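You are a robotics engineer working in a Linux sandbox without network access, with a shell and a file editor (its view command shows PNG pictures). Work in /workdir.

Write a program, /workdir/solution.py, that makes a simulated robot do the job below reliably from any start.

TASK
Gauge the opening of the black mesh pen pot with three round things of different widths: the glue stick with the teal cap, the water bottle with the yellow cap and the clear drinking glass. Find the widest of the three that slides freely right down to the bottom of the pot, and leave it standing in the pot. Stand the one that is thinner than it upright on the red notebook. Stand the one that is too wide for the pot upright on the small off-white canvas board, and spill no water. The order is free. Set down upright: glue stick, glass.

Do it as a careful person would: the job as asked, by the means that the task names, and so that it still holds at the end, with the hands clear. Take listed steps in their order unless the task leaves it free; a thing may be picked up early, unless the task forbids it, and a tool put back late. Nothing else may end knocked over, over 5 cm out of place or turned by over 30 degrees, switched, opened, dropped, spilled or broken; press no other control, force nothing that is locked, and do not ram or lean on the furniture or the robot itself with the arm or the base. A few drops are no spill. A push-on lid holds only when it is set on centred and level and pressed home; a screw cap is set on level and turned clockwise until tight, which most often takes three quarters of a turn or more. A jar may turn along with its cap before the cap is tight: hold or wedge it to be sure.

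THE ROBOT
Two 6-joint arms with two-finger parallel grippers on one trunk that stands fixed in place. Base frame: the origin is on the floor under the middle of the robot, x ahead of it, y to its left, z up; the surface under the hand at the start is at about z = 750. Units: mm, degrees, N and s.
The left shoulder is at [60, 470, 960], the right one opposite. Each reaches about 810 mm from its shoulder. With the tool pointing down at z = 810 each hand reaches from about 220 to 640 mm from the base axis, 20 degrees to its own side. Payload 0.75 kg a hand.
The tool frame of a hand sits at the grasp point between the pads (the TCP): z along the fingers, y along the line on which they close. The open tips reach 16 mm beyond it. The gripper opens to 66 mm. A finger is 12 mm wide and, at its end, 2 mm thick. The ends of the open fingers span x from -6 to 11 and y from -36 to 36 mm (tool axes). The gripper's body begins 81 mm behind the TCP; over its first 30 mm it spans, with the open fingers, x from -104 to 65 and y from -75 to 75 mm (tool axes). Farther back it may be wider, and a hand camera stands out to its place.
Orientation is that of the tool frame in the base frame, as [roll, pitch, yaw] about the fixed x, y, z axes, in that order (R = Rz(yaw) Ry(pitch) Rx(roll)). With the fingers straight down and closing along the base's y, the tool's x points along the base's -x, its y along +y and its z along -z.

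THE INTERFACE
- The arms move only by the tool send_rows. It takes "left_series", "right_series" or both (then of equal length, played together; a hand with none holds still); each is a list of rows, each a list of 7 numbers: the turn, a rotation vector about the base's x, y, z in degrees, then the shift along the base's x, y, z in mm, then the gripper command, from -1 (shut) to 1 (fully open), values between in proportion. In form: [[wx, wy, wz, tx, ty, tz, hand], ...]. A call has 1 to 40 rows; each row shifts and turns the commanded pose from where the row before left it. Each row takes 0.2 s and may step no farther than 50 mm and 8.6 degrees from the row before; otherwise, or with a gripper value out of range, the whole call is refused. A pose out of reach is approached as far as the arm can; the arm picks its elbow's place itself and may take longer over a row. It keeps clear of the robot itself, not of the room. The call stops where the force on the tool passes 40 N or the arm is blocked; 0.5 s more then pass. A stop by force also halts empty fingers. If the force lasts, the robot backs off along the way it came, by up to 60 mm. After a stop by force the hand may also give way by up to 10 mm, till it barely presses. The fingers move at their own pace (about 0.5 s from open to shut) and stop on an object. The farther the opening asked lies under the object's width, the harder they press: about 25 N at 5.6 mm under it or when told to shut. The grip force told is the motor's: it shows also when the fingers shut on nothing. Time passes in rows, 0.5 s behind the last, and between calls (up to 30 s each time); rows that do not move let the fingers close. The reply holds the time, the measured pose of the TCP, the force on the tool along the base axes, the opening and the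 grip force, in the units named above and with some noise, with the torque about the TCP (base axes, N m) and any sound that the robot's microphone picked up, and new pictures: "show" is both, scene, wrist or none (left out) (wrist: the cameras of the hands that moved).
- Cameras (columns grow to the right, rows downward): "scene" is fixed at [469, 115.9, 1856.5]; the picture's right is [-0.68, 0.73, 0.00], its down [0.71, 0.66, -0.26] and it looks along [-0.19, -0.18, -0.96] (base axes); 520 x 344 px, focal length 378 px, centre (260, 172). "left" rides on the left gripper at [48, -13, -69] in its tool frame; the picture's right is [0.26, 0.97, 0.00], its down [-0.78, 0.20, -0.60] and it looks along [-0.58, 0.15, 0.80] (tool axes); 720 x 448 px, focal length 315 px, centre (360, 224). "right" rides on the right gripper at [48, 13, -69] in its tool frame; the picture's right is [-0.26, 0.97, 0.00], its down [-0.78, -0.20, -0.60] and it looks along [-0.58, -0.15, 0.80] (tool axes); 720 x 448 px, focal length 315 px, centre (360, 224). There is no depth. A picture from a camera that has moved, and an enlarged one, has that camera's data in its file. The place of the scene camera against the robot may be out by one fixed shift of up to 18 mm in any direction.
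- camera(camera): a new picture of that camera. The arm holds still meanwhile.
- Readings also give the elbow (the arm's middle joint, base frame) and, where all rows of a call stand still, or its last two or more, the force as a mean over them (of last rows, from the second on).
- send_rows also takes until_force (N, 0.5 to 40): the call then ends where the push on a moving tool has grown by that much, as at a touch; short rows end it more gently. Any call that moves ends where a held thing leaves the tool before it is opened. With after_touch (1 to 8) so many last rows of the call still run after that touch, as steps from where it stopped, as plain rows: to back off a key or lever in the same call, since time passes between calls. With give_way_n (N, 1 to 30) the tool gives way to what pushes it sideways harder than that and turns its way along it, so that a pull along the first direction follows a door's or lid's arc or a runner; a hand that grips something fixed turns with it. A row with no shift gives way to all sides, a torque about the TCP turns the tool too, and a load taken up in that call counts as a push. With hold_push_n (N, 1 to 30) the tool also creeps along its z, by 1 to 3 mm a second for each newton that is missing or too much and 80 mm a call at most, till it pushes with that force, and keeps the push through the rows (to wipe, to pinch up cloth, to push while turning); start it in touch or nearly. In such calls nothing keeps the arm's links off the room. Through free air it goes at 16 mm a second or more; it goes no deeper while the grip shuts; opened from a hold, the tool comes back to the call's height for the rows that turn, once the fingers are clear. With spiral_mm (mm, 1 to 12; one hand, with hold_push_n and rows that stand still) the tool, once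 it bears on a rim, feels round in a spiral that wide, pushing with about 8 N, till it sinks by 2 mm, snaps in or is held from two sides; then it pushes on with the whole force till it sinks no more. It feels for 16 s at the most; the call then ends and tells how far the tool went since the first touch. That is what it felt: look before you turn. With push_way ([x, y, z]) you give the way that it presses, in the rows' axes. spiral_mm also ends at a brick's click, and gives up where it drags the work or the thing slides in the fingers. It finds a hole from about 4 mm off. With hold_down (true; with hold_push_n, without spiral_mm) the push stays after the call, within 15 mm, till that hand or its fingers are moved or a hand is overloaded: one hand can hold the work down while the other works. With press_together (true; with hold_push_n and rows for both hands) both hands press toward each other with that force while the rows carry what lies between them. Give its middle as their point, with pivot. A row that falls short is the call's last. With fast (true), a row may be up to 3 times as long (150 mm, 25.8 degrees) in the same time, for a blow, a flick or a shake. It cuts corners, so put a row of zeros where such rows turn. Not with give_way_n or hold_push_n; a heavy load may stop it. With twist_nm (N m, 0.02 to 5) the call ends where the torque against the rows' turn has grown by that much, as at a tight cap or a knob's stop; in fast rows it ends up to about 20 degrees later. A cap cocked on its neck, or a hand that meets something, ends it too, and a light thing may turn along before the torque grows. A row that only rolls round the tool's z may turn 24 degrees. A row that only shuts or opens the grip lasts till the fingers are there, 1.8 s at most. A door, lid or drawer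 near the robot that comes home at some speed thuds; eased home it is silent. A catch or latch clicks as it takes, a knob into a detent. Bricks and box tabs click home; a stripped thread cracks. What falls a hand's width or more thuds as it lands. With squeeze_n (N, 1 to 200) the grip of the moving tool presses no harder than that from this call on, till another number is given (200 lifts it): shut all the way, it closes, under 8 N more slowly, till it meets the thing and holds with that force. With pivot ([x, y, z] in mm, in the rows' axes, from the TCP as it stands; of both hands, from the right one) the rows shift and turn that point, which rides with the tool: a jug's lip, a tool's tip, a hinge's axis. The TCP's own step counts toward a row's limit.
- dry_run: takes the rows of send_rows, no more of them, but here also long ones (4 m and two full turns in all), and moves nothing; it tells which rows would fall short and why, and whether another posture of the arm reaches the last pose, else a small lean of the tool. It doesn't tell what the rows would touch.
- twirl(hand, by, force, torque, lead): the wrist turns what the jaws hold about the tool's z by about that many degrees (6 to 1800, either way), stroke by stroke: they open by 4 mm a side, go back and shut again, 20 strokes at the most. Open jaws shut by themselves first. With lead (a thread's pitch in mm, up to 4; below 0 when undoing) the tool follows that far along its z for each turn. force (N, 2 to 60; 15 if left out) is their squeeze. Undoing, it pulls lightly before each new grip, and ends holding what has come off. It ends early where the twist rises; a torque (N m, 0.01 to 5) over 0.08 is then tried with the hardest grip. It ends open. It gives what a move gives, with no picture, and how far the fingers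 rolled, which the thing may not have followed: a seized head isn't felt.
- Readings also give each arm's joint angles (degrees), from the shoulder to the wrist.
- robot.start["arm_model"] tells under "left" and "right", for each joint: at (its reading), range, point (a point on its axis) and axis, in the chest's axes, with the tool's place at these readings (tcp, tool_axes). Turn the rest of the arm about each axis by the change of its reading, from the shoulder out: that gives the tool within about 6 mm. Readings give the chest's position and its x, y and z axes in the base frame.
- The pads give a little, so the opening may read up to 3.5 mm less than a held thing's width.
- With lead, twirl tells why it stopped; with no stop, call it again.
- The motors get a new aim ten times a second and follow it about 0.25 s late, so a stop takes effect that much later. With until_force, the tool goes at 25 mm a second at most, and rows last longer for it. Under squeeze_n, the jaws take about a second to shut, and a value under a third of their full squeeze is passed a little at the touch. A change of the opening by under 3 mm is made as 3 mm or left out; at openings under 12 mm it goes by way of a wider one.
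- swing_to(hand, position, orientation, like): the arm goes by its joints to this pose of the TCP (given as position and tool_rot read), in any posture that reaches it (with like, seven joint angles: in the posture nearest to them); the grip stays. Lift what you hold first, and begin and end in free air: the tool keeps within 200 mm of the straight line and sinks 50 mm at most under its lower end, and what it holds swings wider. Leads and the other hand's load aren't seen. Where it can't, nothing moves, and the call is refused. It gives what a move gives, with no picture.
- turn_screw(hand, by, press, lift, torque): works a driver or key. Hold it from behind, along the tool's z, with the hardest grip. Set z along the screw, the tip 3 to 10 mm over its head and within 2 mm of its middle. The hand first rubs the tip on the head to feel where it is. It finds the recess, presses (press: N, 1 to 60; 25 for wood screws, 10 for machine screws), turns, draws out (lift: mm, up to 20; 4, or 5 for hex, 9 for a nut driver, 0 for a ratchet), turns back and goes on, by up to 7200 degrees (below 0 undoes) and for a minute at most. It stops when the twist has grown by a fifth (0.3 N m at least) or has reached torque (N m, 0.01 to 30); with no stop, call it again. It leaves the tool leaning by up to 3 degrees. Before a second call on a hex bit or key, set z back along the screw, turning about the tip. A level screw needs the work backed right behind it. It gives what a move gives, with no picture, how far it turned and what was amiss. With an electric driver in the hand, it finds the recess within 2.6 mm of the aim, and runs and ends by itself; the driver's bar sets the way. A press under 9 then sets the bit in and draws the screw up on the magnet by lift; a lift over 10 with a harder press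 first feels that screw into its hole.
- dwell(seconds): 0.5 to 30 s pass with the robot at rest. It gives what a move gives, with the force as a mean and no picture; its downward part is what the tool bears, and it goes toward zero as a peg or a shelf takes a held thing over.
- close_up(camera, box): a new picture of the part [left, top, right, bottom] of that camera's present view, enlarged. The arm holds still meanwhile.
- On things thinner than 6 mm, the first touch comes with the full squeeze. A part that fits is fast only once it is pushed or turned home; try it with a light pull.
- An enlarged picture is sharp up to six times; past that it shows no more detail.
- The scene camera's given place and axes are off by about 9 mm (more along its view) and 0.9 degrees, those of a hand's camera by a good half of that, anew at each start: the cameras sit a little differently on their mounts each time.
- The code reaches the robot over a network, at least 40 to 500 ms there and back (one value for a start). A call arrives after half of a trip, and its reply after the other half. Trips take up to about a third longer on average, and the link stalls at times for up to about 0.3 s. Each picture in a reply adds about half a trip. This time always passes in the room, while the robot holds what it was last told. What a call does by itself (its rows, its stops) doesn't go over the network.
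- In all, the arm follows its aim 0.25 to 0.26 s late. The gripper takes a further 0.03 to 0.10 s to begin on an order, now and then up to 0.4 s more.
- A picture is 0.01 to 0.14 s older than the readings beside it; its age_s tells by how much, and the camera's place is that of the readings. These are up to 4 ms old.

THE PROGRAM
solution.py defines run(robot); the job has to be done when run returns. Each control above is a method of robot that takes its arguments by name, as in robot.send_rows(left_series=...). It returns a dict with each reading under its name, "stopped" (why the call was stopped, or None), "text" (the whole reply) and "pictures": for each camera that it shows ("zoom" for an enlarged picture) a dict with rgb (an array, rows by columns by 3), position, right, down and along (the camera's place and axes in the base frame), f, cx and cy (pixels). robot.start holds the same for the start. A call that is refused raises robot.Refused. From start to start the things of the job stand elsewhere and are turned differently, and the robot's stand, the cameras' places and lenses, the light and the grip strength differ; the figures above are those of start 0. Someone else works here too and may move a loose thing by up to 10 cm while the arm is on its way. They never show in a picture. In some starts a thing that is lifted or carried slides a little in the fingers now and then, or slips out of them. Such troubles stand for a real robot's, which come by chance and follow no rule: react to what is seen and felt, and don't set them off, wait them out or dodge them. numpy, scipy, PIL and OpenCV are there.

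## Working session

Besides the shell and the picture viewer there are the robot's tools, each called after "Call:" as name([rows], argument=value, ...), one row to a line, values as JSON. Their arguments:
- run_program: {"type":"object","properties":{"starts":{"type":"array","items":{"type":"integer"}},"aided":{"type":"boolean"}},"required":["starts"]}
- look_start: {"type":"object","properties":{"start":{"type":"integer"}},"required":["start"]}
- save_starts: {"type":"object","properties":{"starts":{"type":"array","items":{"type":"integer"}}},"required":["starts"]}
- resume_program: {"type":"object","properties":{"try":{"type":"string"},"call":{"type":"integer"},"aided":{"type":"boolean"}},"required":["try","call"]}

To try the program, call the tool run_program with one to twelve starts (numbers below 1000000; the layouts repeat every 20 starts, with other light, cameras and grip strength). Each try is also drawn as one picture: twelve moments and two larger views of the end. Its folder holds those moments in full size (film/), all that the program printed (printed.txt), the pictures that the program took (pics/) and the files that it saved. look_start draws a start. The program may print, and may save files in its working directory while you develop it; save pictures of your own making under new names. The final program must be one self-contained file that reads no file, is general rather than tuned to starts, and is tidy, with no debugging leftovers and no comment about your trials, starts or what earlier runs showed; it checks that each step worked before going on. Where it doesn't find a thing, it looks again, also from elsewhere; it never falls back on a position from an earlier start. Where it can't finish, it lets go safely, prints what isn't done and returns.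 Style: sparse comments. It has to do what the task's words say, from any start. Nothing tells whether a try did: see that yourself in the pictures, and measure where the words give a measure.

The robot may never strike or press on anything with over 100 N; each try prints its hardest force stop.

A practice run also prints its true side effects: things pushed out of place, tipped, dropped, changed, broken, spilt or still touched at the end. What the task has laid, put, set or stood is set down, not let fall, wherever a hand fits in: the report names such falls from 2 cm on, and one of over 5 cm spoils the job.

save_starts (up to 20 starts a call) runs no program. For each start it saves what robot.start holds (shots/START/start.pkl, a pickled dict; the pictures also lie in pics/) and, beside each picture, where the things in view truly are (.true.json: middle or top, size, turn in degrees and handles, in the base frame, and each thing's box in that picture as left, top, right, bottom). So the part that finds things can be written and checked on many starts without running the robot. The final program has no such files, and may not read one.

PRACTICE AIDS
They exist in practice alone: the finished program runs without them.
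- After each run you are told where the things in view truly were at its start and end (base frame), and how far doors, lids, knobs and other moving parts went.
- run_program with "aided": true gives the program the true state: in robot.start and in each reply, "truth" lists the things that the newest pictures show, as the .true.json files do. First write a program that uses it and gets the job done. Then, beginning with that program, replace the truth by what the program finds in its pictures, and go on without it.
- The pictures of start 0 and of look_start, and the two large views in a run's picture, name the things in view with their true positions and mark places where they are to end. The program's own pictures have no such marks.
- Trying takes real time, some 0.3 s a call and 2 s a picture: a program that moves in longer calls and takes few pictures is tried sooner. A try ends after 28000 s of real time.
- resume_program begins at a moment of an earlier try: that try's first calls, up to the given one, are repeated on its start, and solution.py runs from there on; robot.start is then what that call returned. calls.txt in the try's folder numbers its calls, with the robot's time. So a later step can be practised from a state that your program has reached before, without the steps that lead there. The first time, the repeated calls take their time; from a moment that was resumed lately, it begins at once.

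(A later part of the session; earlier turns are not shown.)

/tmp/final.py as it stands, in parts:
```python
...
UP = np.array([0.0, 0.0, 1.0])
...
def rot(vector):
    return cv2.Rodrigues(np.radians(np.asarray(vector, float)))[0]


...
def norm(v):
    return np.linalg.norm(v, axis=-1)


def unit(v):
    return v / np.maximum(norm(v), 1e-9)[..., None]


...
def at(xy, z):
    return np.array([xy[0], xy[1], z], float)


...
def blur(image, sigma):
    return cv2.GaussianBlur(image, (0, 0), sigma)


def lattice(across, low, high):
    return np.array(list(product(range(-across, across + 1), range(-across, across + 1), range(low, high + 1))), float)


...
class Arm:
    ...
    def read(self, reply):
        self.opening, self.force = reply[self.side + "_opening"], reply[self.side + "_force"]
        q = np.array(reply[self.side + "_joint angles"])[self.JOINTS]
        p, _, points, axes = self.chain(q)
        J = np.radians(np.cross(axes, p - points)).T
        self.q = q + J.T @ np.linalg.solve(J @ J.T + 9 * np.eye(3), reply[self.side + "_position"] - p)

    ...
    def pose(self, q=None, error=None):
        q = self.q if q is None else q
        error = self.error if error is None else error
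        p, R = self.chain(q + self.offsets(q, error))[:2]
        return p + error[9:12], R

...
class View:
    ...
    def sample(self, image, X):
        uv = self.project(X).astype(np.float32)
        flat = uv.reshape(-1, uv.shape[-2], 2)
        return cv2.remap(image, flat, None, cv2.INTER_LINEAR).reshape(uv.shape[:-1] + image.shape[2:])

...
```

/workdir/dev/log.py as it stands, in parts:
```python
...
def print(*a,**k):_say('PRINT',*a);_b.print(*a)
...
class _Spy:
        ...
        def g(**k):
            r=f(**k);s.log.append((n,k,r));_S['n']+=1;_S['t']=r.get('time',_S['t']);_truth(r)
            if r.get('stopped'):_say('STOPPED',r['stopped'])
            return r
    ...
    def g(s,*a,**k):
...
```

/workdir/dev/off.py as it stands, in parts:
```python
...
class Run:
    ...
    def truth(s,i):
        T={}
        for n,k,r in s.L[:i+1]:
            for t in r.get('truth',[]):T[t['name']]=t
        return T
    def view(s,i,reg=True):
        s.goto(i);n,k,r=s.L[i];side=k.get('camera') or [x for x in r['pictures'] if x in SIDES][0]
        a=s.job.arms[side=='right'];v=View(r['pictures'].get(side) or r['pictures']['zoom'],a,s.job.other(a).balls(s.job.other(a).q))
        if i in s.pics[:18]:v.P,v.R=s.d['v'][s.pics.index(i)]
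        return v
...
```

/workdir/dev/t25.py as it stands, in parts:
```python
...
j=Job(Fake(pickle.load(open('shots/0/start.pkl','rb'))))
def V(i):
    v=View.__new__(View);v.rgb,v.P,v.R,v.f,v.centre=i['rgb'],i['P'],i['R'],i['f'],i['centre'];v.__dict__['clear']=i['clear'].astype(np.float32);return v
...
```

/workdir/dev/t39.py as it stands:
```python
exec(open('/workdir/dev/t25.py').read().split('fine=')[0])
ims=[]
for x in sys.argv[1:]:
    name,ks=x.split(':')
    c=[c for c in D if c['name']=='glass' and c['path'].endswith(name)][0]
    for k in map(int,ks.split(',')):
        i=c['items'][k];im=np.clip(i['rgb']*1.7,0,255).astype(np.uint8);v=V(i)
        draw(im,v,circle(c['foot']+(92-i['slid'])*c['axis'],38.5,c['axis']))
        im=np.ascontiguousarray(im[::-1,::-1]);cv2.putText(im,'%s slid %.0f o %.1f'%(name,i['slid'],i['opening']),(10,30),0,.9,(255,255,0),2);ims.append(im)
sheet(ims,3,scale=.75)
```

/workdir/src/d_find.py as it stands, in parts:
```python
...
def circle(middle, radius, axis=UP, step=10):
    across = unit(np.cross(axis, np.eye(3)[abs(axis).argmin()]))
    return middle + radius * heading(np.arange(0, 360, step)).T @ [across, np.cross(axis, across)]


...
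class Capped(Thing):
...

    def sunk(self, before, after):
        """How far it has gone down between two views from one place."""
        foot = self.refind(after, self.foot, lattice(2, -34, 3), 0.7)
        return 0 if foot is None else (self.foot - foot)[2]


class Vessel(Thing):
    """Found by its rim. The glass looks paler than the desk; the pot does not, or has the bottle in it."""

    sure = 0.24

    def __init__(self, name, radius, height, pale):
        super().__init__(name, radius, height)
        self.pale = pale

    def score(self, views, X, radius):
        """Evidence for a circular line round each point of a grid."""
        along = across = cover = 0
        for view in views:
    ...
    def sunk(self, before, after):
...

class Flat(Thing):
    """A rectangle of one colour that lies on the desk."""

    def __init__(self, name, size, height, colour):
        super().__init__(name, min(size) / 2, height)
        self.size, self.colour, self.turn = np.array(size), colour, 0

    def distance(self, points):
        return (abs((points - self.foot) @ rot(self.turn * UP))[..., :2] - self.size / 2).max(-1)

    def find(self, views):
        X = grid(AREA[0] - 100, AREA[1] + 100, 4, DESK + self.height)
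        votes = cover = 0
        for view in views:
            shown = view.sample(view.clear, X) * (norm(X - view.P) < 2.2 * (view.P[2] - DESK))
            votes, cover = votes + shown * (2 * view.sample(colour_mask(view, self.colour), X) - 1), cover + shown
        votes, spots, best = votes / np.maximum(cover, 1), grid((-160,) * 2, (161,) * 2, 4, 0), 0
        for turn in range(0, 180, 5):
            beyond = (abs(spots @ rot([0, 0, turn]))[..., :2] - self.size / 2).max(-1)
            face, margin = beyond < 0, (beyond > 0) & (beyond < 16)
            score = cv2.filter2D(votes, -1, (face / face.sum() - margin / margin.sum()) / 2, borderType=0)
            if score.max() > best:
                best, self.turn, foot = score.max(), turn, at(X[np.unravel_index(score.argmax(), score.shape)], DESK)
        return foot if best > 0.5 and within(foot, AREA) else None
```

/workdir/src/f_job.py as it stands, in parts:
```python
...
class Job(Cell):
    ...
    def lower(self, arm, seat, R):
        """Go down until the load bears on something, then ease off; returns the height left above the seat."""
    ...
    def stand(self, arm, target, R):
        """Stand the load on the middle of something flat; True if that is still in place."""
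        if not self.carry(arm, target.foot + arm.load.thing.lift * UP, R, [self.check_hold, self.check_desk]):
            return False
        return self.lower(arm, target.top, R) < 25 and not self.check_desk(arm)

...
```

View /workdir/v/a.png

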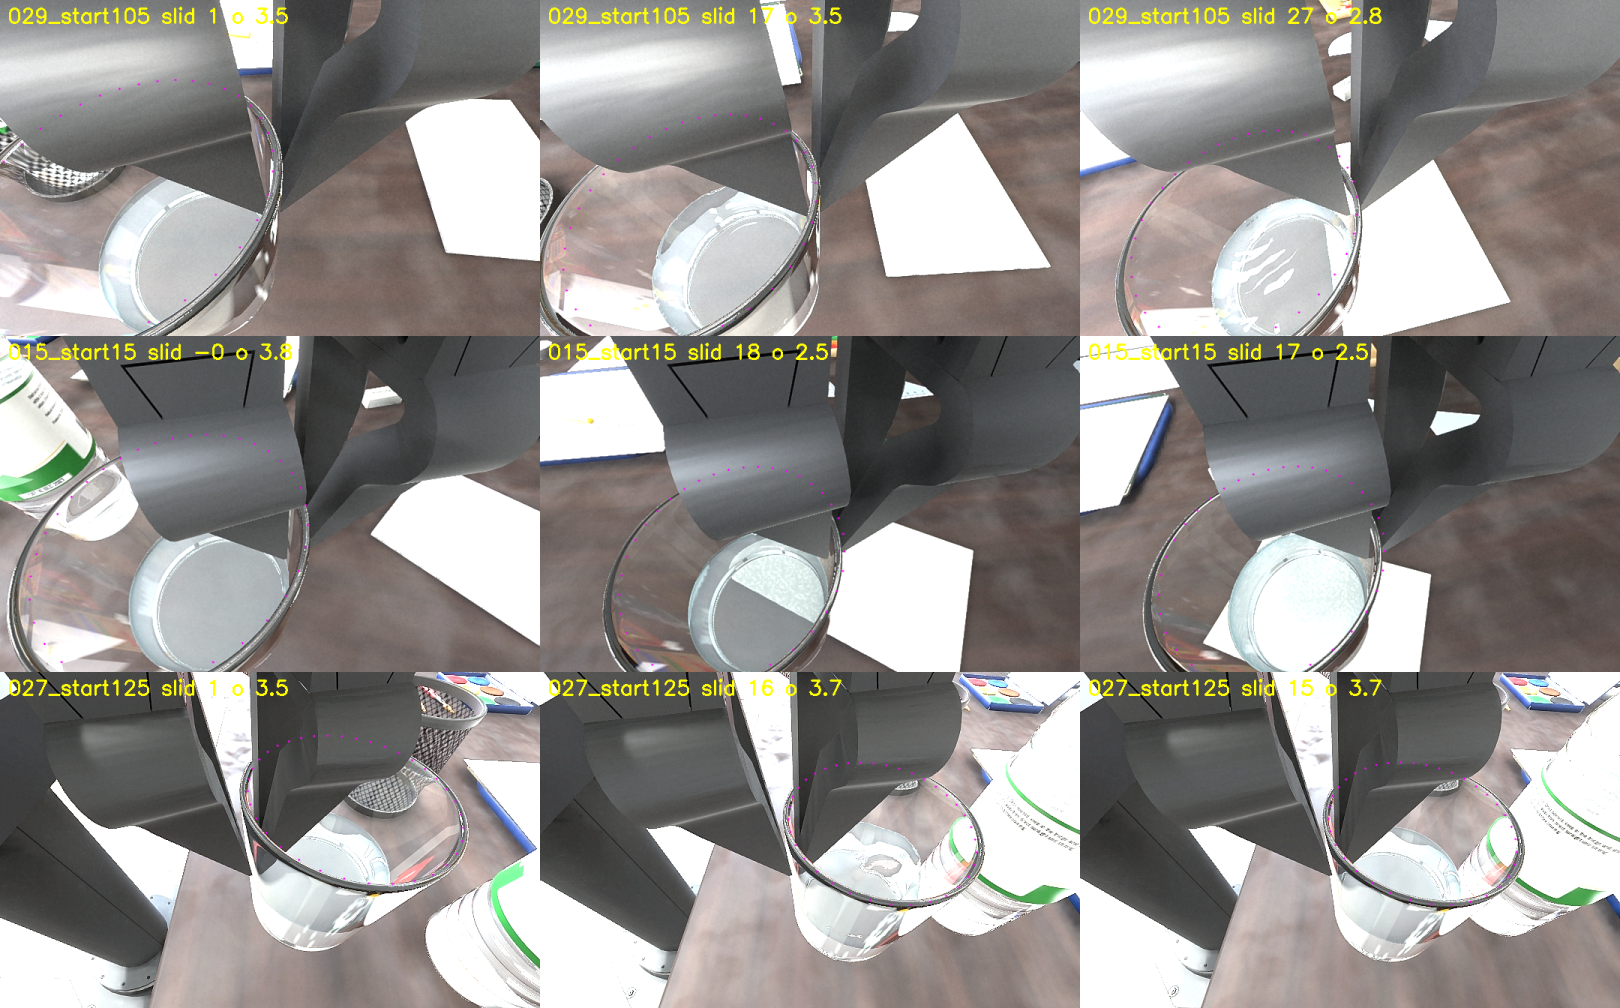

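```bash
cd /workdir && cat > dev/t40.py <<'EOF'
exec(open('/workdir/dev/t25.py').read().split('fine=')[0])
th=j.glass;t0=time.time();R=[]
def like(th,before,after,shifts,sig):
    band = np.vstack([circle(th.top, th.radius + step, step=4) for step in np.arange(-6, 3.5, 0.75)])
    def det(v):return blur(v.shade,sig[0])-blur(v.shade,sig[1])
    A=before.sample(np.tanh(det(before)/sig[2]),band);ca=before.sample(before.clear,band)
    X=band+shifts[:,None]
    shown=ca*after.sample(after.clear,X)
    return np.sum(unit(shown*A)*unit(shown*after.sample(np.tanh(det(after)/sig[2]),X)),1)
S=lattice(4,-2,16)*[2,2,-2]
sig=eval(sys.argv[1])
for c in D:
    if c['name']!=th.name or len(c['items'])<2:continue
    I=c['items'];line=[];bad=False
    Q=Rotation.align_vectors([UP],[c['axis']])[0].as_matrix()
    def W(i):
        v=V(i);v.P,v.R=Q@I[0]['P'],Q@I[0]['R'];return v
    th.foot=Q@(c['foot']-I[0]['slid']*c['axis']);a=W(I[0])
    for i in I[1:]:
        if not th.held[0]<i['opening']<th.held[1]:continue
        L=like(th,a,W(i),S,sig);t=i['slid']-I[0]['slid'];k=np.argmax(L*(1-0.008*norm(S*[2,2,1])))
        R.append((t,L[norm(S)==0][0],L[norm(S)<3.5].max(),L[k],-S[k,2]))
        if t>4 or -S[k,2]>4 or L[k]<0.3:print(c['path'][5:],'true %.0f zero %.2f near %.2f best %.2f'%R[-1][:4],S[k])
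R=np.array(R);z=R[R[:,0]<3];np.set_printoptions(precision=2)
print(len(R),(time.time()-t0)/len(R),np.sort(z[:,1])[:10],np.sort(z[:,2])[:10],np.median(z[:,2]))
EOF
python3 dev/t40.py "(1.5,6,0.1)"
```

```text
012_start1 true -0 zero 0.22 near 0.25 best 0.26 [-2. -4.  2.]
012_start2 true 0 zero 0.27 near 0.27 best 0.27 [ 0.  0. -0.]
012_start4 true 5 zero 0.15 near 0.30 best 0.33 [2. 0. 4.]
012_start5 true -0 zero 0.29 near 0.29 best 0.29 [ 0.  0. -0.]
013_start7 true 15 zero -0.06 near 0.16 best 0.31 [ -2.  -4. -20.]
013_start7 true 14 zero -0.07 near 0.21 best 0.29 [  0.   0. -14.]
013_start7 true 15 zero -0.12 near 0.24 best 0.30 [ -2.  -4. -22.]
015_start12 true -1 zero 0.45 near 0.45 best 0.51 [-2.  0. -8.]
015_start13 true 0 zero 0.22 near 0.27 best 0.27 [-2.  0. -2.]
015_start13 true 0 zero 0.21 near 0.29 best 0.29 [-2.  0. -2.]
015_start15 true 14 zero 0.05 near 0.14 best 0.40 [  0.   0. -14.]
015_start15 true 18 zero 0.12 near 0.12 best 0.43 [  0.  -2. -20.]
015_start15 true 17 zero 0.13 near 0.13 best 0.45 [  0.  -2. -20.]
015_start15 true 17 zero 0.02 near 0.16 best 0.56 [  0.  -2. -20.]
015_start15 true 17 zero 0.04 near 0.22 best 0.53 [  0.  -2. -20.]
016_start101 true -1 zero 0.31 near 0.43 best 0.48 [-4.  6. -8.]
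016_start105 true 6 zero -0.04 near 0.29 best 0.32 [ 0.  0. -4.]
016_start106 true -1 zero 0.20 near 0.26 best 0.26 [ 0.  0. -2.]
016_start106 true -0 zero 0.13 near 0.14 best 0.27 [  6.  -2. -32.]
016_start106 true -2 zero 0.22 near 0.22 best 0.22 [ 0.  0. -0.]
017_start102 true -0 zero 0.34 near 0.34 best 0.37 [-2. -2. -6.]
017_start105 true 1 zero 0.18 near 0.28 best 0.28 [-2.  0. -2.]
017_start107 true 6 zero 0.37 near 0.58 best 0.58 [ 0.  0. -2.]
017_start107 true 6 zero 0.42 near 0.59 best 0.59 [ 0.  0. -2.]
021_start112 true 10 zero 0.07 near 0.10 best 0.24 [  0.   0. -10.]
021_start112 true 10 zero 0.07 near 0.10 best 0.36 [  0.   0. -10.]
021_start113 true 1 zero 0.25 near 0.25 best 0.25 [ 0.  0. -0.]
025_start114 true -1 zero 0.26 near 0.29 best 0.29 [ 0.  2. -2.]
026_start116 true 3 zero 0.43 near 0.43 best 0.51 [ -2.  -2. -10.]
026_start116 true 3 zero 0.39 near 0.49 best 0.54 [ -2.  -2. -10.]
026_start215 true 4 zero 0.09 near 0.60 best 0.69 [ 4. -4. -6.]
026_start215 true -0 zero 0.42 near 0.42 best 0.52 [  0.   8. -10.]
027_start120 true 2 zero 0.26 near 0.28 best 0.28 [ 0. -2.  2.]
027_start121 true -0 zero 0.23 near 0.23 best 0.29 [-4.  2. -0.]
027_start125 true 15 zero 0.05 near 0.08 best 0.44 [  0.   0. -12.]
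027_start125 true 14 zero 0.02 near 0.09 best 0.47 [  0.   0. -12.]
028_start129 true -0 zero 0.45 near 0.45 best 0.56 [ -2.  -2. -10.]
028_start132 true -1 zero 0.33 near 0.33 best 0.48 [  8.  -2. -12.]
028_start133 true -0 zero 0.28 near 0.28 best 0.28 [ 0.  0. -0.]
028_start133 true -0 zero 0.28 near 0.28 best 0.28 [ 0.  0. -0.]
028_start133 true 4 zero -0.12 near 0.21 best 0.35 [ 0.  4. -6.]
028_start133 true 4 zero -0.09 near 0.30 best 0.32 [-2.  2. -8.]
028_start133 true 3 zero -0.03 near 0.30 best 0.30 [ 0. -2. -0.]
028_start133 true 3 zero -0.13 near 0.21 best 0.33 [ 0.  6. -8.]
029_start105 true 16 zero -0.25 near 0.54 best 0.54 [2. 0. 2.]
029_start105 true 26 zero 0.06 near 0.14 best 0.66 [ 8.  0. -2.]
029_start105 true 25 zero 0.07 near 0.22 best 0.61 [  6.   0. -10.]
029_start105 true 26 zero -0.04 near 0.15 best 0.68 [ 8.  0. -2.]
029_start133 true 5 zero 0.07 near 0.23 best 0.38 [ -6.  -2. -16.]
029_start133 true 6 zero -0.07 near 0.32 best 0.32 [-2.  0.  2.]
029_start133 true 5 zero -0.04 near 0.25 best 0.25 [-2.  0.  2.]
029_start133 true 5 zero -0.10 near 0.24 best 0.34 [ -6.  -2. -16.]
029_start134 true 1 zero 0.29 near 0.29 best 0.34 [ 0.  6. -8.]
271 0.1370088183132045 [0.04 0.11 0.12 0.13 0.13 0.14 0.16 0.17 0.18 0.18] [0.14 0.22 0.23 0.24 0.25 0.25 0.26 0.27 0.27 0.28] 0.5188031792640686
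```

```bash
cd /workdir && cat > dev/t41.py <<'EOF'
exec(open('/workdir/dev/t25.py').read().split('fine=')[0])
th=j.glass;t0=time.time();R=[]
P=dict(sig=1.0,floor=0.05,seg=5,near=30,pen=0.004,lat=0.01,n=3,pitch=2)
P.update(eval('dict(%s)'%(sys.argv[1] if len(sys.argv)>1 else '')))
S=lattice(P['n'],-2,16)*[P['pitch'],P['pitch'],-2]
def like(th,before,after,grip):
    band = np.array([circle(th.top, th.radius + step, step=3) for step in np.arange(-6, 3.5, 0.75)])
    far=norm((band[6]-grip)[:,:2])>P['near']
    def prof(v,X):
        x=v.sample(blur(v.shade,P['sig']),X);x=x.reshape(*x.shape[:-1],-1,P['seg']).mean(-1);x=np.diff(x,axis=-2)
        c=v.sample(v.clear,X[...,6,:,:])*far;c=c.reshape(*c.shape[:-1],-1,P['seg']).min(-1)
        x=np.tanh(x/P.get('sat',1))*P.get('sat',1)
        return x/np.sqrt((x**2).sum(-2,keepdims=True)+P['floor']**2),c
    A,ca=prof(before,band);B,cb=prof(after,band+S[:,None,None])
    w=ca*cb
    return ((A*B).sum(-2)*w).sum(-1)/(w.sum(-1)+2)
for c in D:
    if c['name']!=th.name or len(c['items'])<2:continue
    I=c['items'];line=[];bad=False
    Q=Rotation.align_vectors([UP],[c['axis']])[0].as_matrix()
    def W(i):
        v=V(i);v.P,v.R=Q@I[0]['P'],Q@I[0]['R'];return v
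    th.foot=Q@(c['foot']-I[0]['slid']*c['axis']);a=W(I[0])
    for i in I[1:]:
        if not th.held[0]<i['opening']<th.held[1]:continue
        L=like(th,a,W(i),np.zeros(3));t=i['slid']-I[0]['slid'];k=np.argmax(L-P['pen']*abs(S[:,2])-P['lat']*norm(S[:,:2]))
        R.append((t,L[norm(S)==0][0],L[norm(S)<3.5].max(),L[k],-S[k,2],i['opening']-I[0]['opening']))
        if len(sys.argv)<3 and (t>7 or abs(-S[k,2]-t)>4 or L[k]<0.3 or abs(R[-1][5])>.4):print(c['path'][5:],'true %.0f zero %.2f near %.2f best %.2f'%R[-1][:4],S[k],'o %.1f'%R[-1][5])
R=np.array(R);z=R[R[:,0]<3];np.set_printoptions(precision=2);e=R[:,4]-R[:,0];big=R[:,0]>7
print(sys.argv[1:2],'%.2fs'%((time.time()-t0)/len(R)),np.sort(z[:,2])[:5],'%.2f'%np.median(z[:,2]),'| big near max %.2f'%R[big,2].max(),'err big',np.sort(e[big]).round()[[0,1,2,3,-2,-1]],'small',np.sort(e[~big]).round()[[0,1,-4,-3,-2,-1]])
EOF
python3 dev/t41.py
```

```text
012_start4 true 0 zero 0.28 near 0.28 best 0.28 [ 0.  0. -0.] o 0.0
012_start4 true 1 zero 0.07 near 0.13 best 0.15 [2. 0. 4.] o 0.0
012_start4 true 5 zero 0.05 near 0.17 best 0.24 [ 2.  4. -4.] o 0.0
013_start7 true 15 zero 0.09 near 0.19 best 0.34 [  0.   0. -10.] o -0.4
013_start7 true 14 zero 0.10 near 0.16 best 0.35 [  0.   0. -10.] o -0.4
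013_start7 true 15 zero 0.09 near 0.22 best 0.34 [  0.   0. -10.] o -1.1
013_start8 true 0 zero 0.30 near 0.30 best 0.30 [ 0.  0. -0.] o 0.0
013_start8 true 0 zero 0.19 near 0.25 best 0.29 [-2.  4. -2.] o 0.0
013_start8 true 0 zero 0.14 near 0.28 best 0.28 [-2.  0. -0.] o 0.0
013_start8 true 4 zero 0.17 near 0.25 best 0.25 [ 2. -2.  2.] o -0.1
015_start12 true -1 zero 0.27 near 0.28 best 0.27 [ 0.  0. -0.] o 0.0
015_start12 true -1 zero 0.13 near 0.30 best 0.30 [-2.  2. -0.] o 0.0
015_start15 true 14 zero 0.40 near 0.40 best 0.56 [  0.   0. -14.] o -0.4
015_start15 true 18 zero 0.42 near 0.48 best 0.48 [0. 0. 2.] o -1.3
015_start15 true 17 zero 0.39 near 0.44 best 0.44 [ 0.  0. -2.] o -1.3
015_start15 true 17 zero 0.42 near 0.42 best 0.42 [ 0.  0. -0.] o -1.3
015_start15 true 17 zero 0.42 near 0.43 best 0.42 [ 0.  0. -0.] o -1.3
015_start18 true 0 zero 0.23 near 0.23 best 0.23 [ 0.  0. -0.] o -0.3
015_start18 true 1 zero 0.22 near 0.24 best 0.24 [0. 0. 2.] o -0.3
015_start18 true 2 zero 0.17 near 0.27 best 0.27 [ 2. -2.  2.] o -0.3
015_start18 true 1 zero 0.17 near 0.27 best 0.27 [ 2. -2.  2.] o -0.3
016_start104 true 0 zero 0.24 near 0.24 best 0.24 [ 0.  0. -0.] o 0.0
016_start104 true 1 zero 0.24 near 0.24 best 0.24 [ 0.  0. -0.] o 0.0
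016_start104 true 1 zero 0.20 near 0.20 best 0.20 [ 0.  0. -0.] o 0.0
016_start104 true 1 zero 0.19 near 0.19 best 0.19 [ 0.  0. -0.] o 0.0
016_start105 true 6 zero 0.23 near 0.35 best 0.48 [-2. -4.  4.] o 0.0
016_start106 true -1 zero 0.22 near 0.23 best 0.33 [  0.   2. -10.] o 0.0
016_start106 true -2 zero 0.24 near 0.27 best 0.30 [0. 0. 4.] o 0.0
017_start104 true -0 zero 0.24 near 0.24 best 0.24 [ 0.  0. -0.] o 0.0
017_start104 true -0 zero 0.23 near 0.24 best 0.23 [ 0.  0. -0.] o 0.0
017_start104 true 0 zero 0.12 near 0.14 best 0.26 [ 2.  4. -2.] o 0.0
017_start104 true -0 zero 0.13 near 0.18 best 0.18 [0. 0. 2.] o 0.0
017_start105 true 2 zero 0.48 near 0.48 best 0.48 [ 0.  0. -0.] o -1.0
017_start105 true 1 zero 0.45 near 0.45 best 0.45 [ 0.  0. -0.] o -1.0
017_start105 true 2 zero 0.50 near 0.50 best 0.50 [ 0.  0. -0.] o -1.0
017_start105 true 2 zero 0.55 near 0.55 best 0.55 [ 0.  0. -0.] o -1.0
017_start105 true 2 zero 0.54 near 0.54 best 0.54 [ 0.  0. -0.] o -1.0
017_start107 true 6 zero 0.44 near 0.45 best 0.44 [ 0.  0. -0.] o 0.0
021_start112 true 10 zero 0.25 near 0.27 best 0.55 [  0.   0. -10.] o 0.0
021_start112 true 10 zero 0.20 near 0.24 best 0.61 [  0.   0. -10.] o 0.0
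025_start215 true -1 zero 0.26 near 0.29 best 0.29 [0. 0. 2.] o 0.0
025_start235 true 0 zero 0.46 near 0.47 best 0.53 [0. 2. 4.] o 0.0
026_start118 true 0 zero 0.27 near 0.27 best 0.27 [ 0.  0. -0.] o 0.0
026_start118 true 1 zero 0.29 near 0.29 best 0.29 [ 0.  0. -0.] o 0.0
026_start118 true 0 zero 0.29 near 0.29 best 0.29 [ 0.  0. -0.] o 0.0
026_start215 true 4 zero 0.26 near 0.32 best 0.32 [ 0.  0. -2.] o -0.4
026_start215 true -0 zero 0.24 near 0.29 best 0.29 [ 0. -2.  2.] o 0.0
027_start120 true 2 zero 0.40 near 0.51 best 0.51 [ 0. -2.  2.] o -0.6
027_start120 true 2 zero 0.53 near 0.54 best 0.53 [ 0.  0. -0.] o -0.6
027_start123 true -1 zero 0.00 near 0.00 best 0.00 [ 0.  0. -0.] o 0.0
027_start123 true -1 zero 0.00 near 0.00 best 0.00 [ 0.  0. -0.] o 0.0
027_start123 true -1 zero 0.00 near 0.00 best 0.00 [ 0.  0. -0.] o 0.0
027_start125 true 15 zero -0.02 near 0.13 best 0.39 [  0.   0. -12.] o 0.2
027_start125 true 14 zero -0.02 near 0.08 best 0.41 [  0.   0. -12.] o 0.2
028_start132 true -0 zero 0.00 near 0.00 best 0.00 [ 0.  0. -0.] o 0.0
028_start132 true -1 zero 0.00 near 0.00 best 0.00 [ 0.  0. -0.] o 0.0
028_start132 true -1 zero 0.00 near 0.00 best 0.00 [ 0.  0. -0.] o 0.0
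028_start133 true -1 zero 0.26 near 0.28 best 0.26 [ 0.  0. -0.] o 0.0
028_start133 true -0 zero 0.26 near 0.26 best 0.26 [ 0.  0. -0.] o 0.0
028_start133 true 4 zero -0.02 near 0.18 best 0.28 [ 0.  4. -6.] o 0.0
028_start133 true 4 zero 0.05 near 0.21 best 0.27 [-2.  0. -6.] o 0.0
028_start133 true 3 zero 0.05 near 0.25 best 0.37 [ 0.  6. -8.] o 0.0
028_start133 true 3 zero -0.07 near 0.30 best 0.30 [ 2.  0. -0.] o 0.0
029_start105 true 16 zero 0.10 near 0.46 best 0.46 [ 0.  2. -0.] o 0.0
029_start105 true 26 zero 0.26 near 0.26 best 0.37 [ 2.  6. -2.] o -0.7
029_start105 true 25 zero 0.28 near 0.29 best 0.29 [ 0.  0. -2.] o -0.7
029_start105 true 26 zero 0.20 near 0.26 best 0.36 [ 2.  6. -2.] o -0.7
029_start105 true -1 zero 0.30 near 0.30 best 0.30 [ 0.  0. -0.] o 0.0
[] 0.08s [0. 0. 0. 0. 0.] 0.49 | big near max 0.48 err big [-24. -24. -23. -20.   0.   0.] small [-10.  -6.   2.   3.   5.  11.]
```

```bash
cd /workdir && sed -i 's/^        draw(im,v,circle/        im[i["clear"]==0,2]=255;draw(im,v,circle/' dev/t39.py && python3 dev/t39.py 029_start105:0,2 015_start15:0,3 027_start123:0,2 028_start132:0 017_start104:0,3
```

```text
(no output)
```

View /workdir/v/a.png

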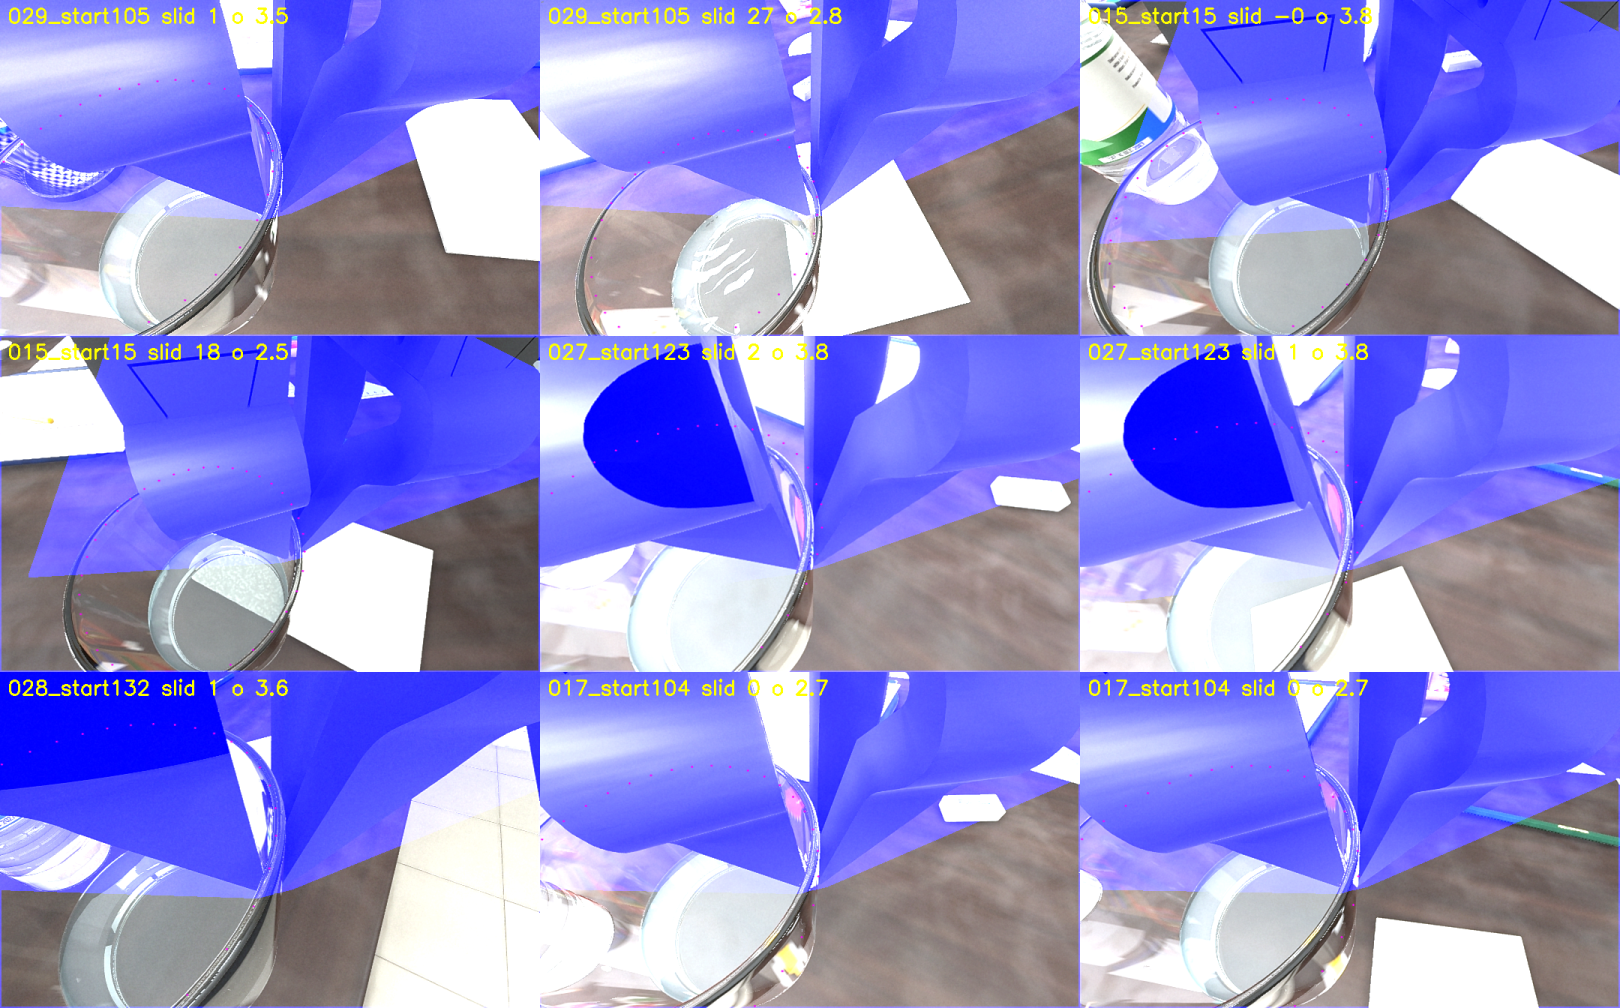

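```bash
cd /workdir && cat > dev/t42.py <<'EOF'
exec(open('/workdir/dev/t25.py').read().split('fine=')[0])
th=j.glass;t0=time.time();R=[]
P=dict(sig=(1,4),sat=0.1,pen=0.003,lat=0.01,n=3,pitch=1.5,z=12,r=(27,41),wr=1,floor=0.02)
P.update(eval('dict(%s)'%(sys.argv[1] if len(sys.argv)>1 else '')))
S=lattice(P['n'],-1,16)*[P['pitch'],P['pitch'],-2]
RS=np.array([rot([a,b,0]) for a,b,_ in S])
def like(th,before,after,grip):
    bands=[np.vstack([circle(th.top, th.radius + step, step=5) for step in np.arange(-5, 2.5, 0.75)]),
           np.vstack([circle(th.foot+P['z']*UP, r, step=5) for r in np.arange(*P['r'], 0.75)])]
    det=lambda v:np.tanh((blur(v.shade,P['sig'][0])-blur(v.shade,P['sig'][1]))/P['sat'])
    a,b=det(before),det(after);out=[]
    for band in bands:
        band=band[before.sample(before.clear,band)>.9]
        if len(band)<20:out.append(np.zeros(len(S)));continue
        A=before.sample(a,band);X=(band-grip)@RS.transpose(0,2,1)+grip+S[:,None,2:]*UP
        w=after.sample(after.clear,X);B=after.sample(b,X)*w;A=A*w
        out.append((A*B).sum(1)/np.sqrt(((A*A).sum(1)+P['floor']*len(band))*((B*B).sum(1)+P['floor']*len(band))))
    return (P['wr']*out[0]+out[1])/(1+P['wr']),out
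for c in D:
    if c['name']!=th.name or len(c['items'])<2:continue
    I=c['items'];line=[];bad=False
    Q=Rotation.align_vectors([UP],[c['axis']])[0].as_matrix()
    def W(i):
        v=V(i);v.P,v.R=Q@I[0]['P'],Q@I[0]['R'];return v
    th.foot=Q@(c['foot']-I[0]['slid']*c['axis']);a=W(I[0])
    for i in I[1:]:
        if not th.held[0]<i['opening']<th.held[1]:continue
        L,o=like(th,a,W(i),np.zeros(3));t=i['slid']-I[0]['slid'];k=np.argmax(L-P['pen']*abs(S[:,2])-P['lat']*norm(S[:,:2]))
        R.append((t,L[norm(S)==0][0],L[norm(S)<3.5].max(),L[k],-S[k,2],i['opening']-I[0]['opening']))
        if len(sys.argv)<3 and (t>7 or abs(-S[k,2]-t)>4 or L[k]<0.2):print(c['path'][5:],'true %.0f zero %.2f near %.2f best %.2f'%R[-1][:4],S[k],'o %.1f rim %.2f low %.2f'%(R[-1][5],o[0][k],o[1][k]))
R=np.array(R);z=R[R[:,0]<3];np.set_printoptions(precision=2);e=R[:,4]-R[:,0];big=R[:,0]>7
print(sys.argv[1:2],'%.2fs'%((time.time()-t0)/len(R)),np.sort(z[:,2])[:5],'%.2f'%np.median(z[:,2]),'| big near max %.2f'%R[big,2].max(),'err big',np.sort(e[big]).round()[[0,1,2,3,-2,-1]],'small',np.sort(e[~big]).round()[[0,1,-4,-3,-2,-1]])
EOF
python3 dev/t42.py
```

```text
012_start2 true 0 zero 0.18 near 0.18 best 0.18 [ 0.  0. -0.] o 0.0 rim 0.18 low 0.17
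013_start7 true 15 zero 0.01 near 0.12 best 0.27 [  0.   -1.5 -14. ] o -0.4 rim 0.36 low 0.19
013_start7 true 14 zero -0.06 near 0.07 best 0.27 [  1.5  -1.5 -12. ] o -0.4 rim 0.34 low 0.21
013_start7 true 15 zero -0.05 near 0.10 best 0.24 [ 1.5  0.  -8. ] o -1.1 rim 0.28 low 0.20
013_start8 true 4 zero 0.12 near 0.23 best 0.23 [1.5 1.5 2. ] o -0.1 rim 0.28 low 0.18
015_start15 true 14 zero 0.07 near 0.09 best 0.33 [ -1.5  -3.  -16. ] o -0.4 rim 0.08 low 0.59
015_start15 true 18 zero 0.10 near 0.11 best 0.28 [ -3.  -3. -20.] o -1.3 rim 0.14 low 0.42
015_start15 true 17 zero 0.07 near 0.10 best 0.31 [ -3.  -3. -20.] o -1.3 rim 0.21 low 0.40
015_start15 true 17 zero 0.08 near 0.13 best 0.32 [  3.   0. -14.] o -1.3 rim 0.45 low 0.18
015_start15 true 17 zero 0.10 near 0.14 best 0.32 [  3.   0. -14.] o -1.3 rim 0.46 low 0.19
017_start101 true -0 zero 0.30 near 0.30 best 0.38 [ 3.  0. -6.] o 0.0 rim 0.31 low 0.45
017_start105 true 2 zero 0.12 near 0.12 best 0.20 [ 1.5 -4.5  2. ] o -1.0 rim 0.13 low 0.26
017_start107 true 6 zero 0.07 near 0.32 best 0.32 [ 0.  -1.5  2. ] o 0.0 rim 0.26 low 0.38
021_start112 true 10 zero 0.20 near 0.20 best 0.31 [  0.    1.5 -10. ] o 0.0 rim 0.28 low 0.34
021_start112 true 10 zero 0.08 near 0.15 best 0.25 [  0.   0. -10.] o 0.0 rim 0.34 low 0.16
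026_start117 true 1 zero 0.12 near 0.12 best 0.12 [ 0.  0. -0.] o 0.0 rim 0.15 low 0.10
026_start215 true 4 zero 0.15 near 0.34 best 0.51 [ 0.  -1.5 -8. ] o -0.4 rim 0.61 low 0.41
027_start125 true 15 zero 0.10 near 0.10 best 0.23 [  1.5   1.5 -10. ] o 0.2 rim 0.27 low 0.19
027_start125 true 14 zero 0.06 near 0.07 best 0.28 [  0.  -3. -14.] o 0.2 rim 0.20 low 0.36
029_start105 true 16 zero 0.04 near 0.18 best 0.35 [ 0.  -1.5 -8. ] o 0.0 rim 0.47 low 0.23
029_start105 true 26 zero -0.06 near 0.09 best 0.09 [0. 0. 2.] o -0.7 rim 0.22 low -0.03
029_start105 true 25 zero -0.08 near 0.12 best 0.20 [  0.    1.5 -26. ] o -0.7 rim 0.36 low 0.05
029_start105 true 26 zero -0.06 near 0.09 best 0.24 [  3.    4.5 -26. ] o -0.7 rim 0.37 low 0.12
029_start133 true 5 zero -0.02 near 0.12 best 0.16 [ 3. -3. -2.] o -0.3 rim 0.32 low -0.00
029_start133 true 6 zero -0.07 near 0.14 best 0.14 [ 0.  -1.5  2. ] o -0.3 rim 0.21 low 0.08
029_start133 true 5 zero -0.12 near 0.17 best 0.17 [ 0.  -1.5  2. ] o -0.3 rim 0.25 low 0.08
[] 0.09s [0.12 0.12 0.18 0.18 0.2 ] 0.46 | big near max 0.20 err big [-28.  -8.  -7.  -5.   2.   3.] small [-8. -8.  2.  2.  4.  6.]
```

```bash
cd /workdir && (for p in "z=4" "z=22" "z=32" "sig=(1.5,6)" "sig=(2,8)" "sat=0.05" "n=4,pitch=1.25"; do python3 dev/t42.py "$p" q; done > /tmp/a.txt &  for p in "sat=0.25" "r=(24,44)" "r=(30,39)" "wr=2" "pen=0.0015" "lat=0.005" "floor=0.1"; do python3 dev/t42.py "$p" q; done > /tmp/b.txt; wait); cat /tmp/a.txt /tmp/b.txt
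```

```text
['z=4'] 0.10s [0.11 0.13 0.17 0.17 0.19] 0.48 | big near max 0.23 err big [-26. -23. -10.  -8.   3.   9.] small [-8. -8.  2.  4.  6. 12.]
['z=22'] 0.09s [0.11 0.12 0.19 0.2  0.2 ] 0.47 | big near max 0.16 err big [-8. -7. -4. -3.  1.  2.] small [-7. -6.  2.  2.  2.  4.]
['z=32'] 0.09s [0.14 0.15 0.2  0.21 0.21] 0.47 | big near max 0.17 err big [-8. -7. -5. -4.  1.  2.] small [-6. -6.  2.  2.  2.  4.]
['sig=(1.5,6)'] 0.10s [0.16 0.16 0.2  0.21 0.22] 0.50 | big near max 0.25 err big [-8. -7. -3. -3.  6.  7.] small [-6. -5.  2.  3.  3.  4.]
['sig=(2,8)'] 0.10s [0.17 0.19 0.21 0.22 0.22] 0.53 | big near max 0.29 err big [-8. -7. -1. -1.  6.  7.] small [-7. -6.  3.  4.  5. 11.]
['sat=0.05'] 0.10s [0.08 0.09 0.15 0.17 0.18] 0.44 | big near max 0.19 err big [-28. -25.  -8.  -7.   2.   3.] small [-8. -8.  2.  4.  6. 23.]
['n=4,pitch=1.25'] 0.14s [0.12 0.14 0.17 0.18 0.2 ] 0.46 | big near max 0.20 err big [-8. -7. -7. -6.  0.  1.] small [-7. -6.  2.  2.  4.  6.]
['sat=0.25'] 0.09s [0.14 0.15 0.15 0.17 0.19] 0.45 | big near max 0.19 err big [-8. -7. -5. -3.  2.  3.] small [-8. -8.  2.  2.  4.  4.]
['r=(24,44)'] 0.13s [0.13 0.16 0.18 0.21 0.22] 0.47 | big near max 0.17 err big [-28.  -8.  -7.  -4.   1.   3.] small [-8. -7.  2.  2.  4.  6.]
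['r=(30,39)'] 0.07s [0.14 0.15 0.17 0.17 0.18] 0.47 | big near max 0.23 err big [-10.  -8.  -7.  -6.   0.   1.] small [-8. -8.  4.  4.  5.  6.]
['wr=2'] 0.10s [0.13 0.13 0.15 0.19 0.2 ] 0.47 | big near max 0.22 err big [-28.  -7.  -6.  -5.   0.   1.] small [-8. -8.  3.  4.  4. 10.]
['pen=0.0015'] 0.10s [0.12 0.12 0.18 0.18 0.2 ] 0.46 | big near max 0.20 err big [-8. -7. -5. -3.  2.  3.] small [-8. -8.  2.  4.  6. 23.]
['lat=0.005'] 0.09s [0.12 0.12 0.18 0.18 0.2 ] 0.46 | big near max 0.20 err big [-26. -23.  -8.  -7.   2.   3.] small [-8. -8.  2.  2.  4.  6.]
['floor=0.1'] 0.09s [0.1  0.1  0.13 0.14 0.15] 0.36 | big near max 0.15 err big [-28. -26. -25.  -8.   0.   3.] small [-8. -8.  2.  2.  4.  6.]
```

```bash
cd /workdir && (for p in "z=27,sig=(1.4,5),sat=0.2" "z=27,sig=(1.4,5),sat=0.2,pen=0.002" "z=27,sig=(1.4,5),sat=0.2,r=(24,42)"; do python3 dev/t42.py "$p" q; done > /tmp/a.txt &  for p in "z=32,sig=(1.2,5),sat=0.15,floor=0.01" "z=27,sig=(1.4,5),sat=0.2,n=4,pitch=1.25" "z=27,sig=(0.8,3),sat=0.2" ; do python3 dev/t42.py "$p" q; done > /tmp/b.txt; wait); cat /tmp/a.txt /tmp/b.txt; python3 dev/t42.py "z=27,sig=(1.4,5),sat=0.2,pen=0.002"
```

```text
['z=27,sig=(1.4,5),sat=0.2'] 0.08s [0.19 0.2  0.23 0.23 0.24] 0.48 | big near max 0.18 err big [-8. -8. -7. -3.  7.  7.] small [-7. -6.  2.  2.  3.  4.]
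['z=27,sig=(1.4,5),sat=0.2,pen=0.002'] 0.09s [0.19 0.2  0.23 0.23 0.24] 0.48 | big near max 0.18 err big [-8. -7. -3. -3.  7.  7.] small [-7. -6.  2.  2.  3.  4.]
['z=27,sig=(1.4,5),sat=0.2,r=(24,42)'] 0.12s [0.19 0.22 0.23 0.25 0.25] 0.49 | big near max 0.18 err big [-8. -7. -3. -3.  7.  7.] small [-6. -5.  2.  2.  3.  4.]
['z=32,sig=(1.2,5),sat=0.15,floor=0.01'] 0.08s [0.19 0.21 0.23 0.26 0.26] 0.51 | big near max 0.18 err big [-8. -7. -3. -3.  1.  7.] small [-6. -6.  2.  2.  2.  4.]
['z=27,sig=(1.4,5),sat=0.2,n=4,pitch=1.25'] 0.14s [0.19 0.2  0.21 0.23 0.24] 0.48 | big near max 0.19 err big [-8. -5. -4. -3.  6.  7.] small [-8. -7.  2.  3.  4.  5.]
['z=27,sig=(0.8,3),sat=0.2'] 0.10s [0.12 0.14 0.14 0.17 0.18] 0.44 | big near max 0.20 err big [-28. -25.  -8.  -7.   6.   7.] small [-8. -7.  4.  4.  7. 12.]
013_start7 true 15 zero -0.01 near 0.12 best 0.36 [  0.   -1.5 -14. ] o -0.4 rim 0.43 low 0.28
013_start7 true 14 zero -0.07 near 0.08 best 0.40 [  0.   -1.5 -14. ] o -0.4 rim 0.45 low 0.35
013_start7 true 15 zero -0.07 near 0.11 best 0.30 [ 1.5  0.  -8. ] o -1.1 rim 0.31 low 0.28
013_start8 true 4 zero 0.15 near 0.26 best 0.26 [1.5 1.5 2. ] o -0.1 rim 0.26 low 0.26
015_start15 true 14 zero 0.11 near 0.11 best 0.34 [  0.   -1.5 -14. ] o -0.4 rim 0.30 low 0.38
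015_start15 true 18 zero 0.13 near 0.13 best 0.22 [ -1.5   0.  -24. ] o -1.3 rim -0.00 low 0.45
015_start15 true 17 zero 0.10 near 0.12 best 0.26 [ -1.5   0.  -24. ] o -1.3 rim 0.04 low 0.47
015_start15 true 17 zero 0.10 near 0.12 best 0.31 [  3.   0. -14.] o -1.3 rim 0.44 low 0.19
015_start15 true 17 zero 0.09 near 0.13 best 0.32 [  3.   0. -14.] o -1.3 rim 0.44 low 0.20
017_start107 true 6 zero 0.17 near 0.31 best 0.31 [-1.5 -3.  -0. ] o 0.0 rim 0.35 low 0.26
021_start112 true 10 zero 0.15 near 0.18 best 0.28 [ 1.5  1.5 -8. ] o 0.0 rim 0.45 low 0.11
021_start112 true 10 zero 0.10 near 0.12 best 0.25 [  0.   0. -10.] o 0.0 rim 0.37 low 0.13
026_start117 true 1 zero 0.19 near 0.19 best 0.19 [ 0.  0. -0.] o 0.0 rim 0.20 low 0.18
026_start215 true 4 zero 0.04 near 0.36 best 0.48 [ 0.  -1.5 -8. ] o -0.4 rim 0.63 low 0.33
027_start125 true 15 zero 0.09 near 0.11 best 0.35 [  0.   -4.5 -16. ] o 0.2 rim 0.27 low 0.44
027_start125 true 14 zero 0.02 near 0.09 best 0.34 [  1.5  -3.  -14. ] o 0.2 rim 0.28 low 0.40
029_start105 true 16 zero -0.03 near 0.16 best 0.40 [ 0.  -1.5 -8. ] o 0.0 rim 0.50 low 0.30
029_start105 true 26 zero -0.06 near 0.09 best 0.25 [  0.    4.5 -32. ] o -0.7 rim 0.37 low 0.13
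029_start105 true 25 zero -0.04 near 0.06 best 0.28 [  1.5   4.5 -32. ] o -0.7 rim 0.49 low 0.08
029_start105 true 26 zero -0.03 near 0.06 best 0.22 [  0.    1.5 -26. ] o -0.7 rim 0.36 low 0.08
029_start133 true 5 zero -0.05 near 0.08 best 0.15 [ 0.  -4.5 -4. ] o -0.3 rim 0.22 low 0.08
029_start133 true 6 zero -0.10 near 0.09 best 0.17 [-4.5  3.  -8. ] o -0.3 rim 0.21 low 0.14
029_start133 true 5 zero -0.14 near 0.09 best 0.18 [ 3.  -4.5 -0. ] o -0.3 rim 0.30 low 0.07
029_start133 true 5 zero -0.14 near 0.10 best 0.15 [ 3.  -4.5  2. ] o -0.3 rim 0.29 low 0.00
['z=27,sig=(1.4,5),sat=0.2,pen=0.002'] 0.10s [0.19 0.2  0.23 0.23 0.24] 0.48 | big near max 0.18 err big [-8. -7. -3. -3.  7.  7.] small [-7. -6.  2.  2.  3.  4.]
```

```bash
cd /workdir && python3 - <<'EOF'
p='src/d_find.py';s=open(p).read()
old=s[s.index("    def sunk(self, before, after):\n        band"):s.index("class Flat(Thing):")]
new='''    def sunk(self, before, after):
        """Matches the rim and the lower wall, which may also have leant about the grip."""
        moves, grip = lattice(3, -1, 16) * [1.5, 1.5, 2], before.arm.pose(before.q)[0]
        leans = Rotation.from_rotvec(moves * [1, 1, 0], degrees=True).as_matrix()
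        a, b = (np.tanh((blur(view.shade, 1.3) - blur(view.shade, 5)) / 0.18) for view in (before, after))
        likeness = -0.02 * norm(moves[:, :2]) - 0.004 * abs(moves[:, 2])
        for height, inward, outward in ((self.height, 5, 2.5), (30, 13, 1)):
            band = np.vstack([circle(self.foot + height * UP, self.radius + step, step=5)
                              for step in np.arange(-inward, outward, 0.75)])
            moved = (band - grip) @ leans.transpose(0, 2, 1) + grip - moves[:, None, 2:] * UP
            seen = before.sample(before.clear, band)
            shown, floor = seen * after.sample(after.clear, moved), 0.01 * seen.sum() + 1
            A, B = shown * before.sample(a, band), shown * after.sample(b, moved)
            likeness += (A * B).sum(1) / np.sqrt((norm(A) ** 2 + floor) * (norm(B) ** 2 + floor))
        return moves[likeness.argmax(), 2]


'''
s=s.replace(old,new);open(p,'w').write(s)
p='src/f_job.py';s=open(p).read()
s=s.replace("self.lower(arm, target.top, R) < 25 and","self.lower(arm, target.top, R) < 30 and");open(p,'w').write(s)
EOF
cat > dev/t43.py <<'EOF'
# Vessel.sunk against the picture at the grip
exec(open('/workdir/dev/off.py').read())
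E=[];t=0
for path in sorted(sum([glob.glob('runs/%s_start*'%x) for x in sys.argv[1:]],[])):
    r=Run(path);cur=None;g=r.job.glass
    for name,n,a in r.d['ev']:
        if name=='pick':
            cur=None
            if 'glass' in a and r.L[n][2].get('pictures'):
                cur=r.view(n);arm=cur.arm;p,R=arm.pose();T=r.truth(n)['brush water glass'];g.foot=at(T['centre'],T['foot_top_z'][0]);foot=R.T@(g.foot-p)
        if name=='check_hold' and cur and r.L[n][2].get('pictures'):
            v=r.view(n);p,R=arm.pose();true=(p+R@foot)[2]-r.truth(n)['brush water glass']['foot_top_z'][0]
            v.P,v.R=cur.P,cur.R;t0=time.time();e=g.sunk(cur,v);t+=time.time()-t0;E.append(e-true)
            if abs(e-true)>3.5 or true>5:print(path,n,'true %.0f est %.0f'%(true,e))
print(len(E),t/len(E))
EOF
python3 dev/t43.py 026 027 028 029
```

```text
runs/027_start123 152 true 2 est -2
runs/027_start125 111 true 16 est 14
runs/027_start125 113 true 15 est 14
runs/028_start127 125 true 0 est 10
runs/028_start127 128 true 1 est 12
runs/028_start133 62 true 6 est 2
runs/028_start133 65 true 6 est 2
runs/028_start133 68 true 5 est 4
runs/028_start133 71 true 5 est 4
runs/029_start105 193 true 17 est 8
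runs/029_start105 196 true 27 est 30
runs/029_start105 199 true 26 est 32
runs/029_start105 204 true 27 est 32
runs/029_start133 202 true 5 est 0
runs/029_start133 205 true 6 est -2
runs/029_start133 208 true 5 est -2
runs/029_start133 211 true 5 est -2
runs/029_start136 44 true 13 est 10
runs/029_start136 46 true 13 est 12
runs/029_start136 49 true 13 est 14
runs/029_start136 52 true 13 est 16
runs/029_start136 55 true 13 est 16
123 0.17788971342691562
```

```bash
cd /workdir && cat src/*.py dev/log.py > solution.py && python3 -c "import ast;ast.parse(open('solution.py').read())" && rm -rf runs/00[2-9]_* runs/01[0-1]_* runs/014_* runs/01[89]_* runs/020_*
```

```text
(no output)
```

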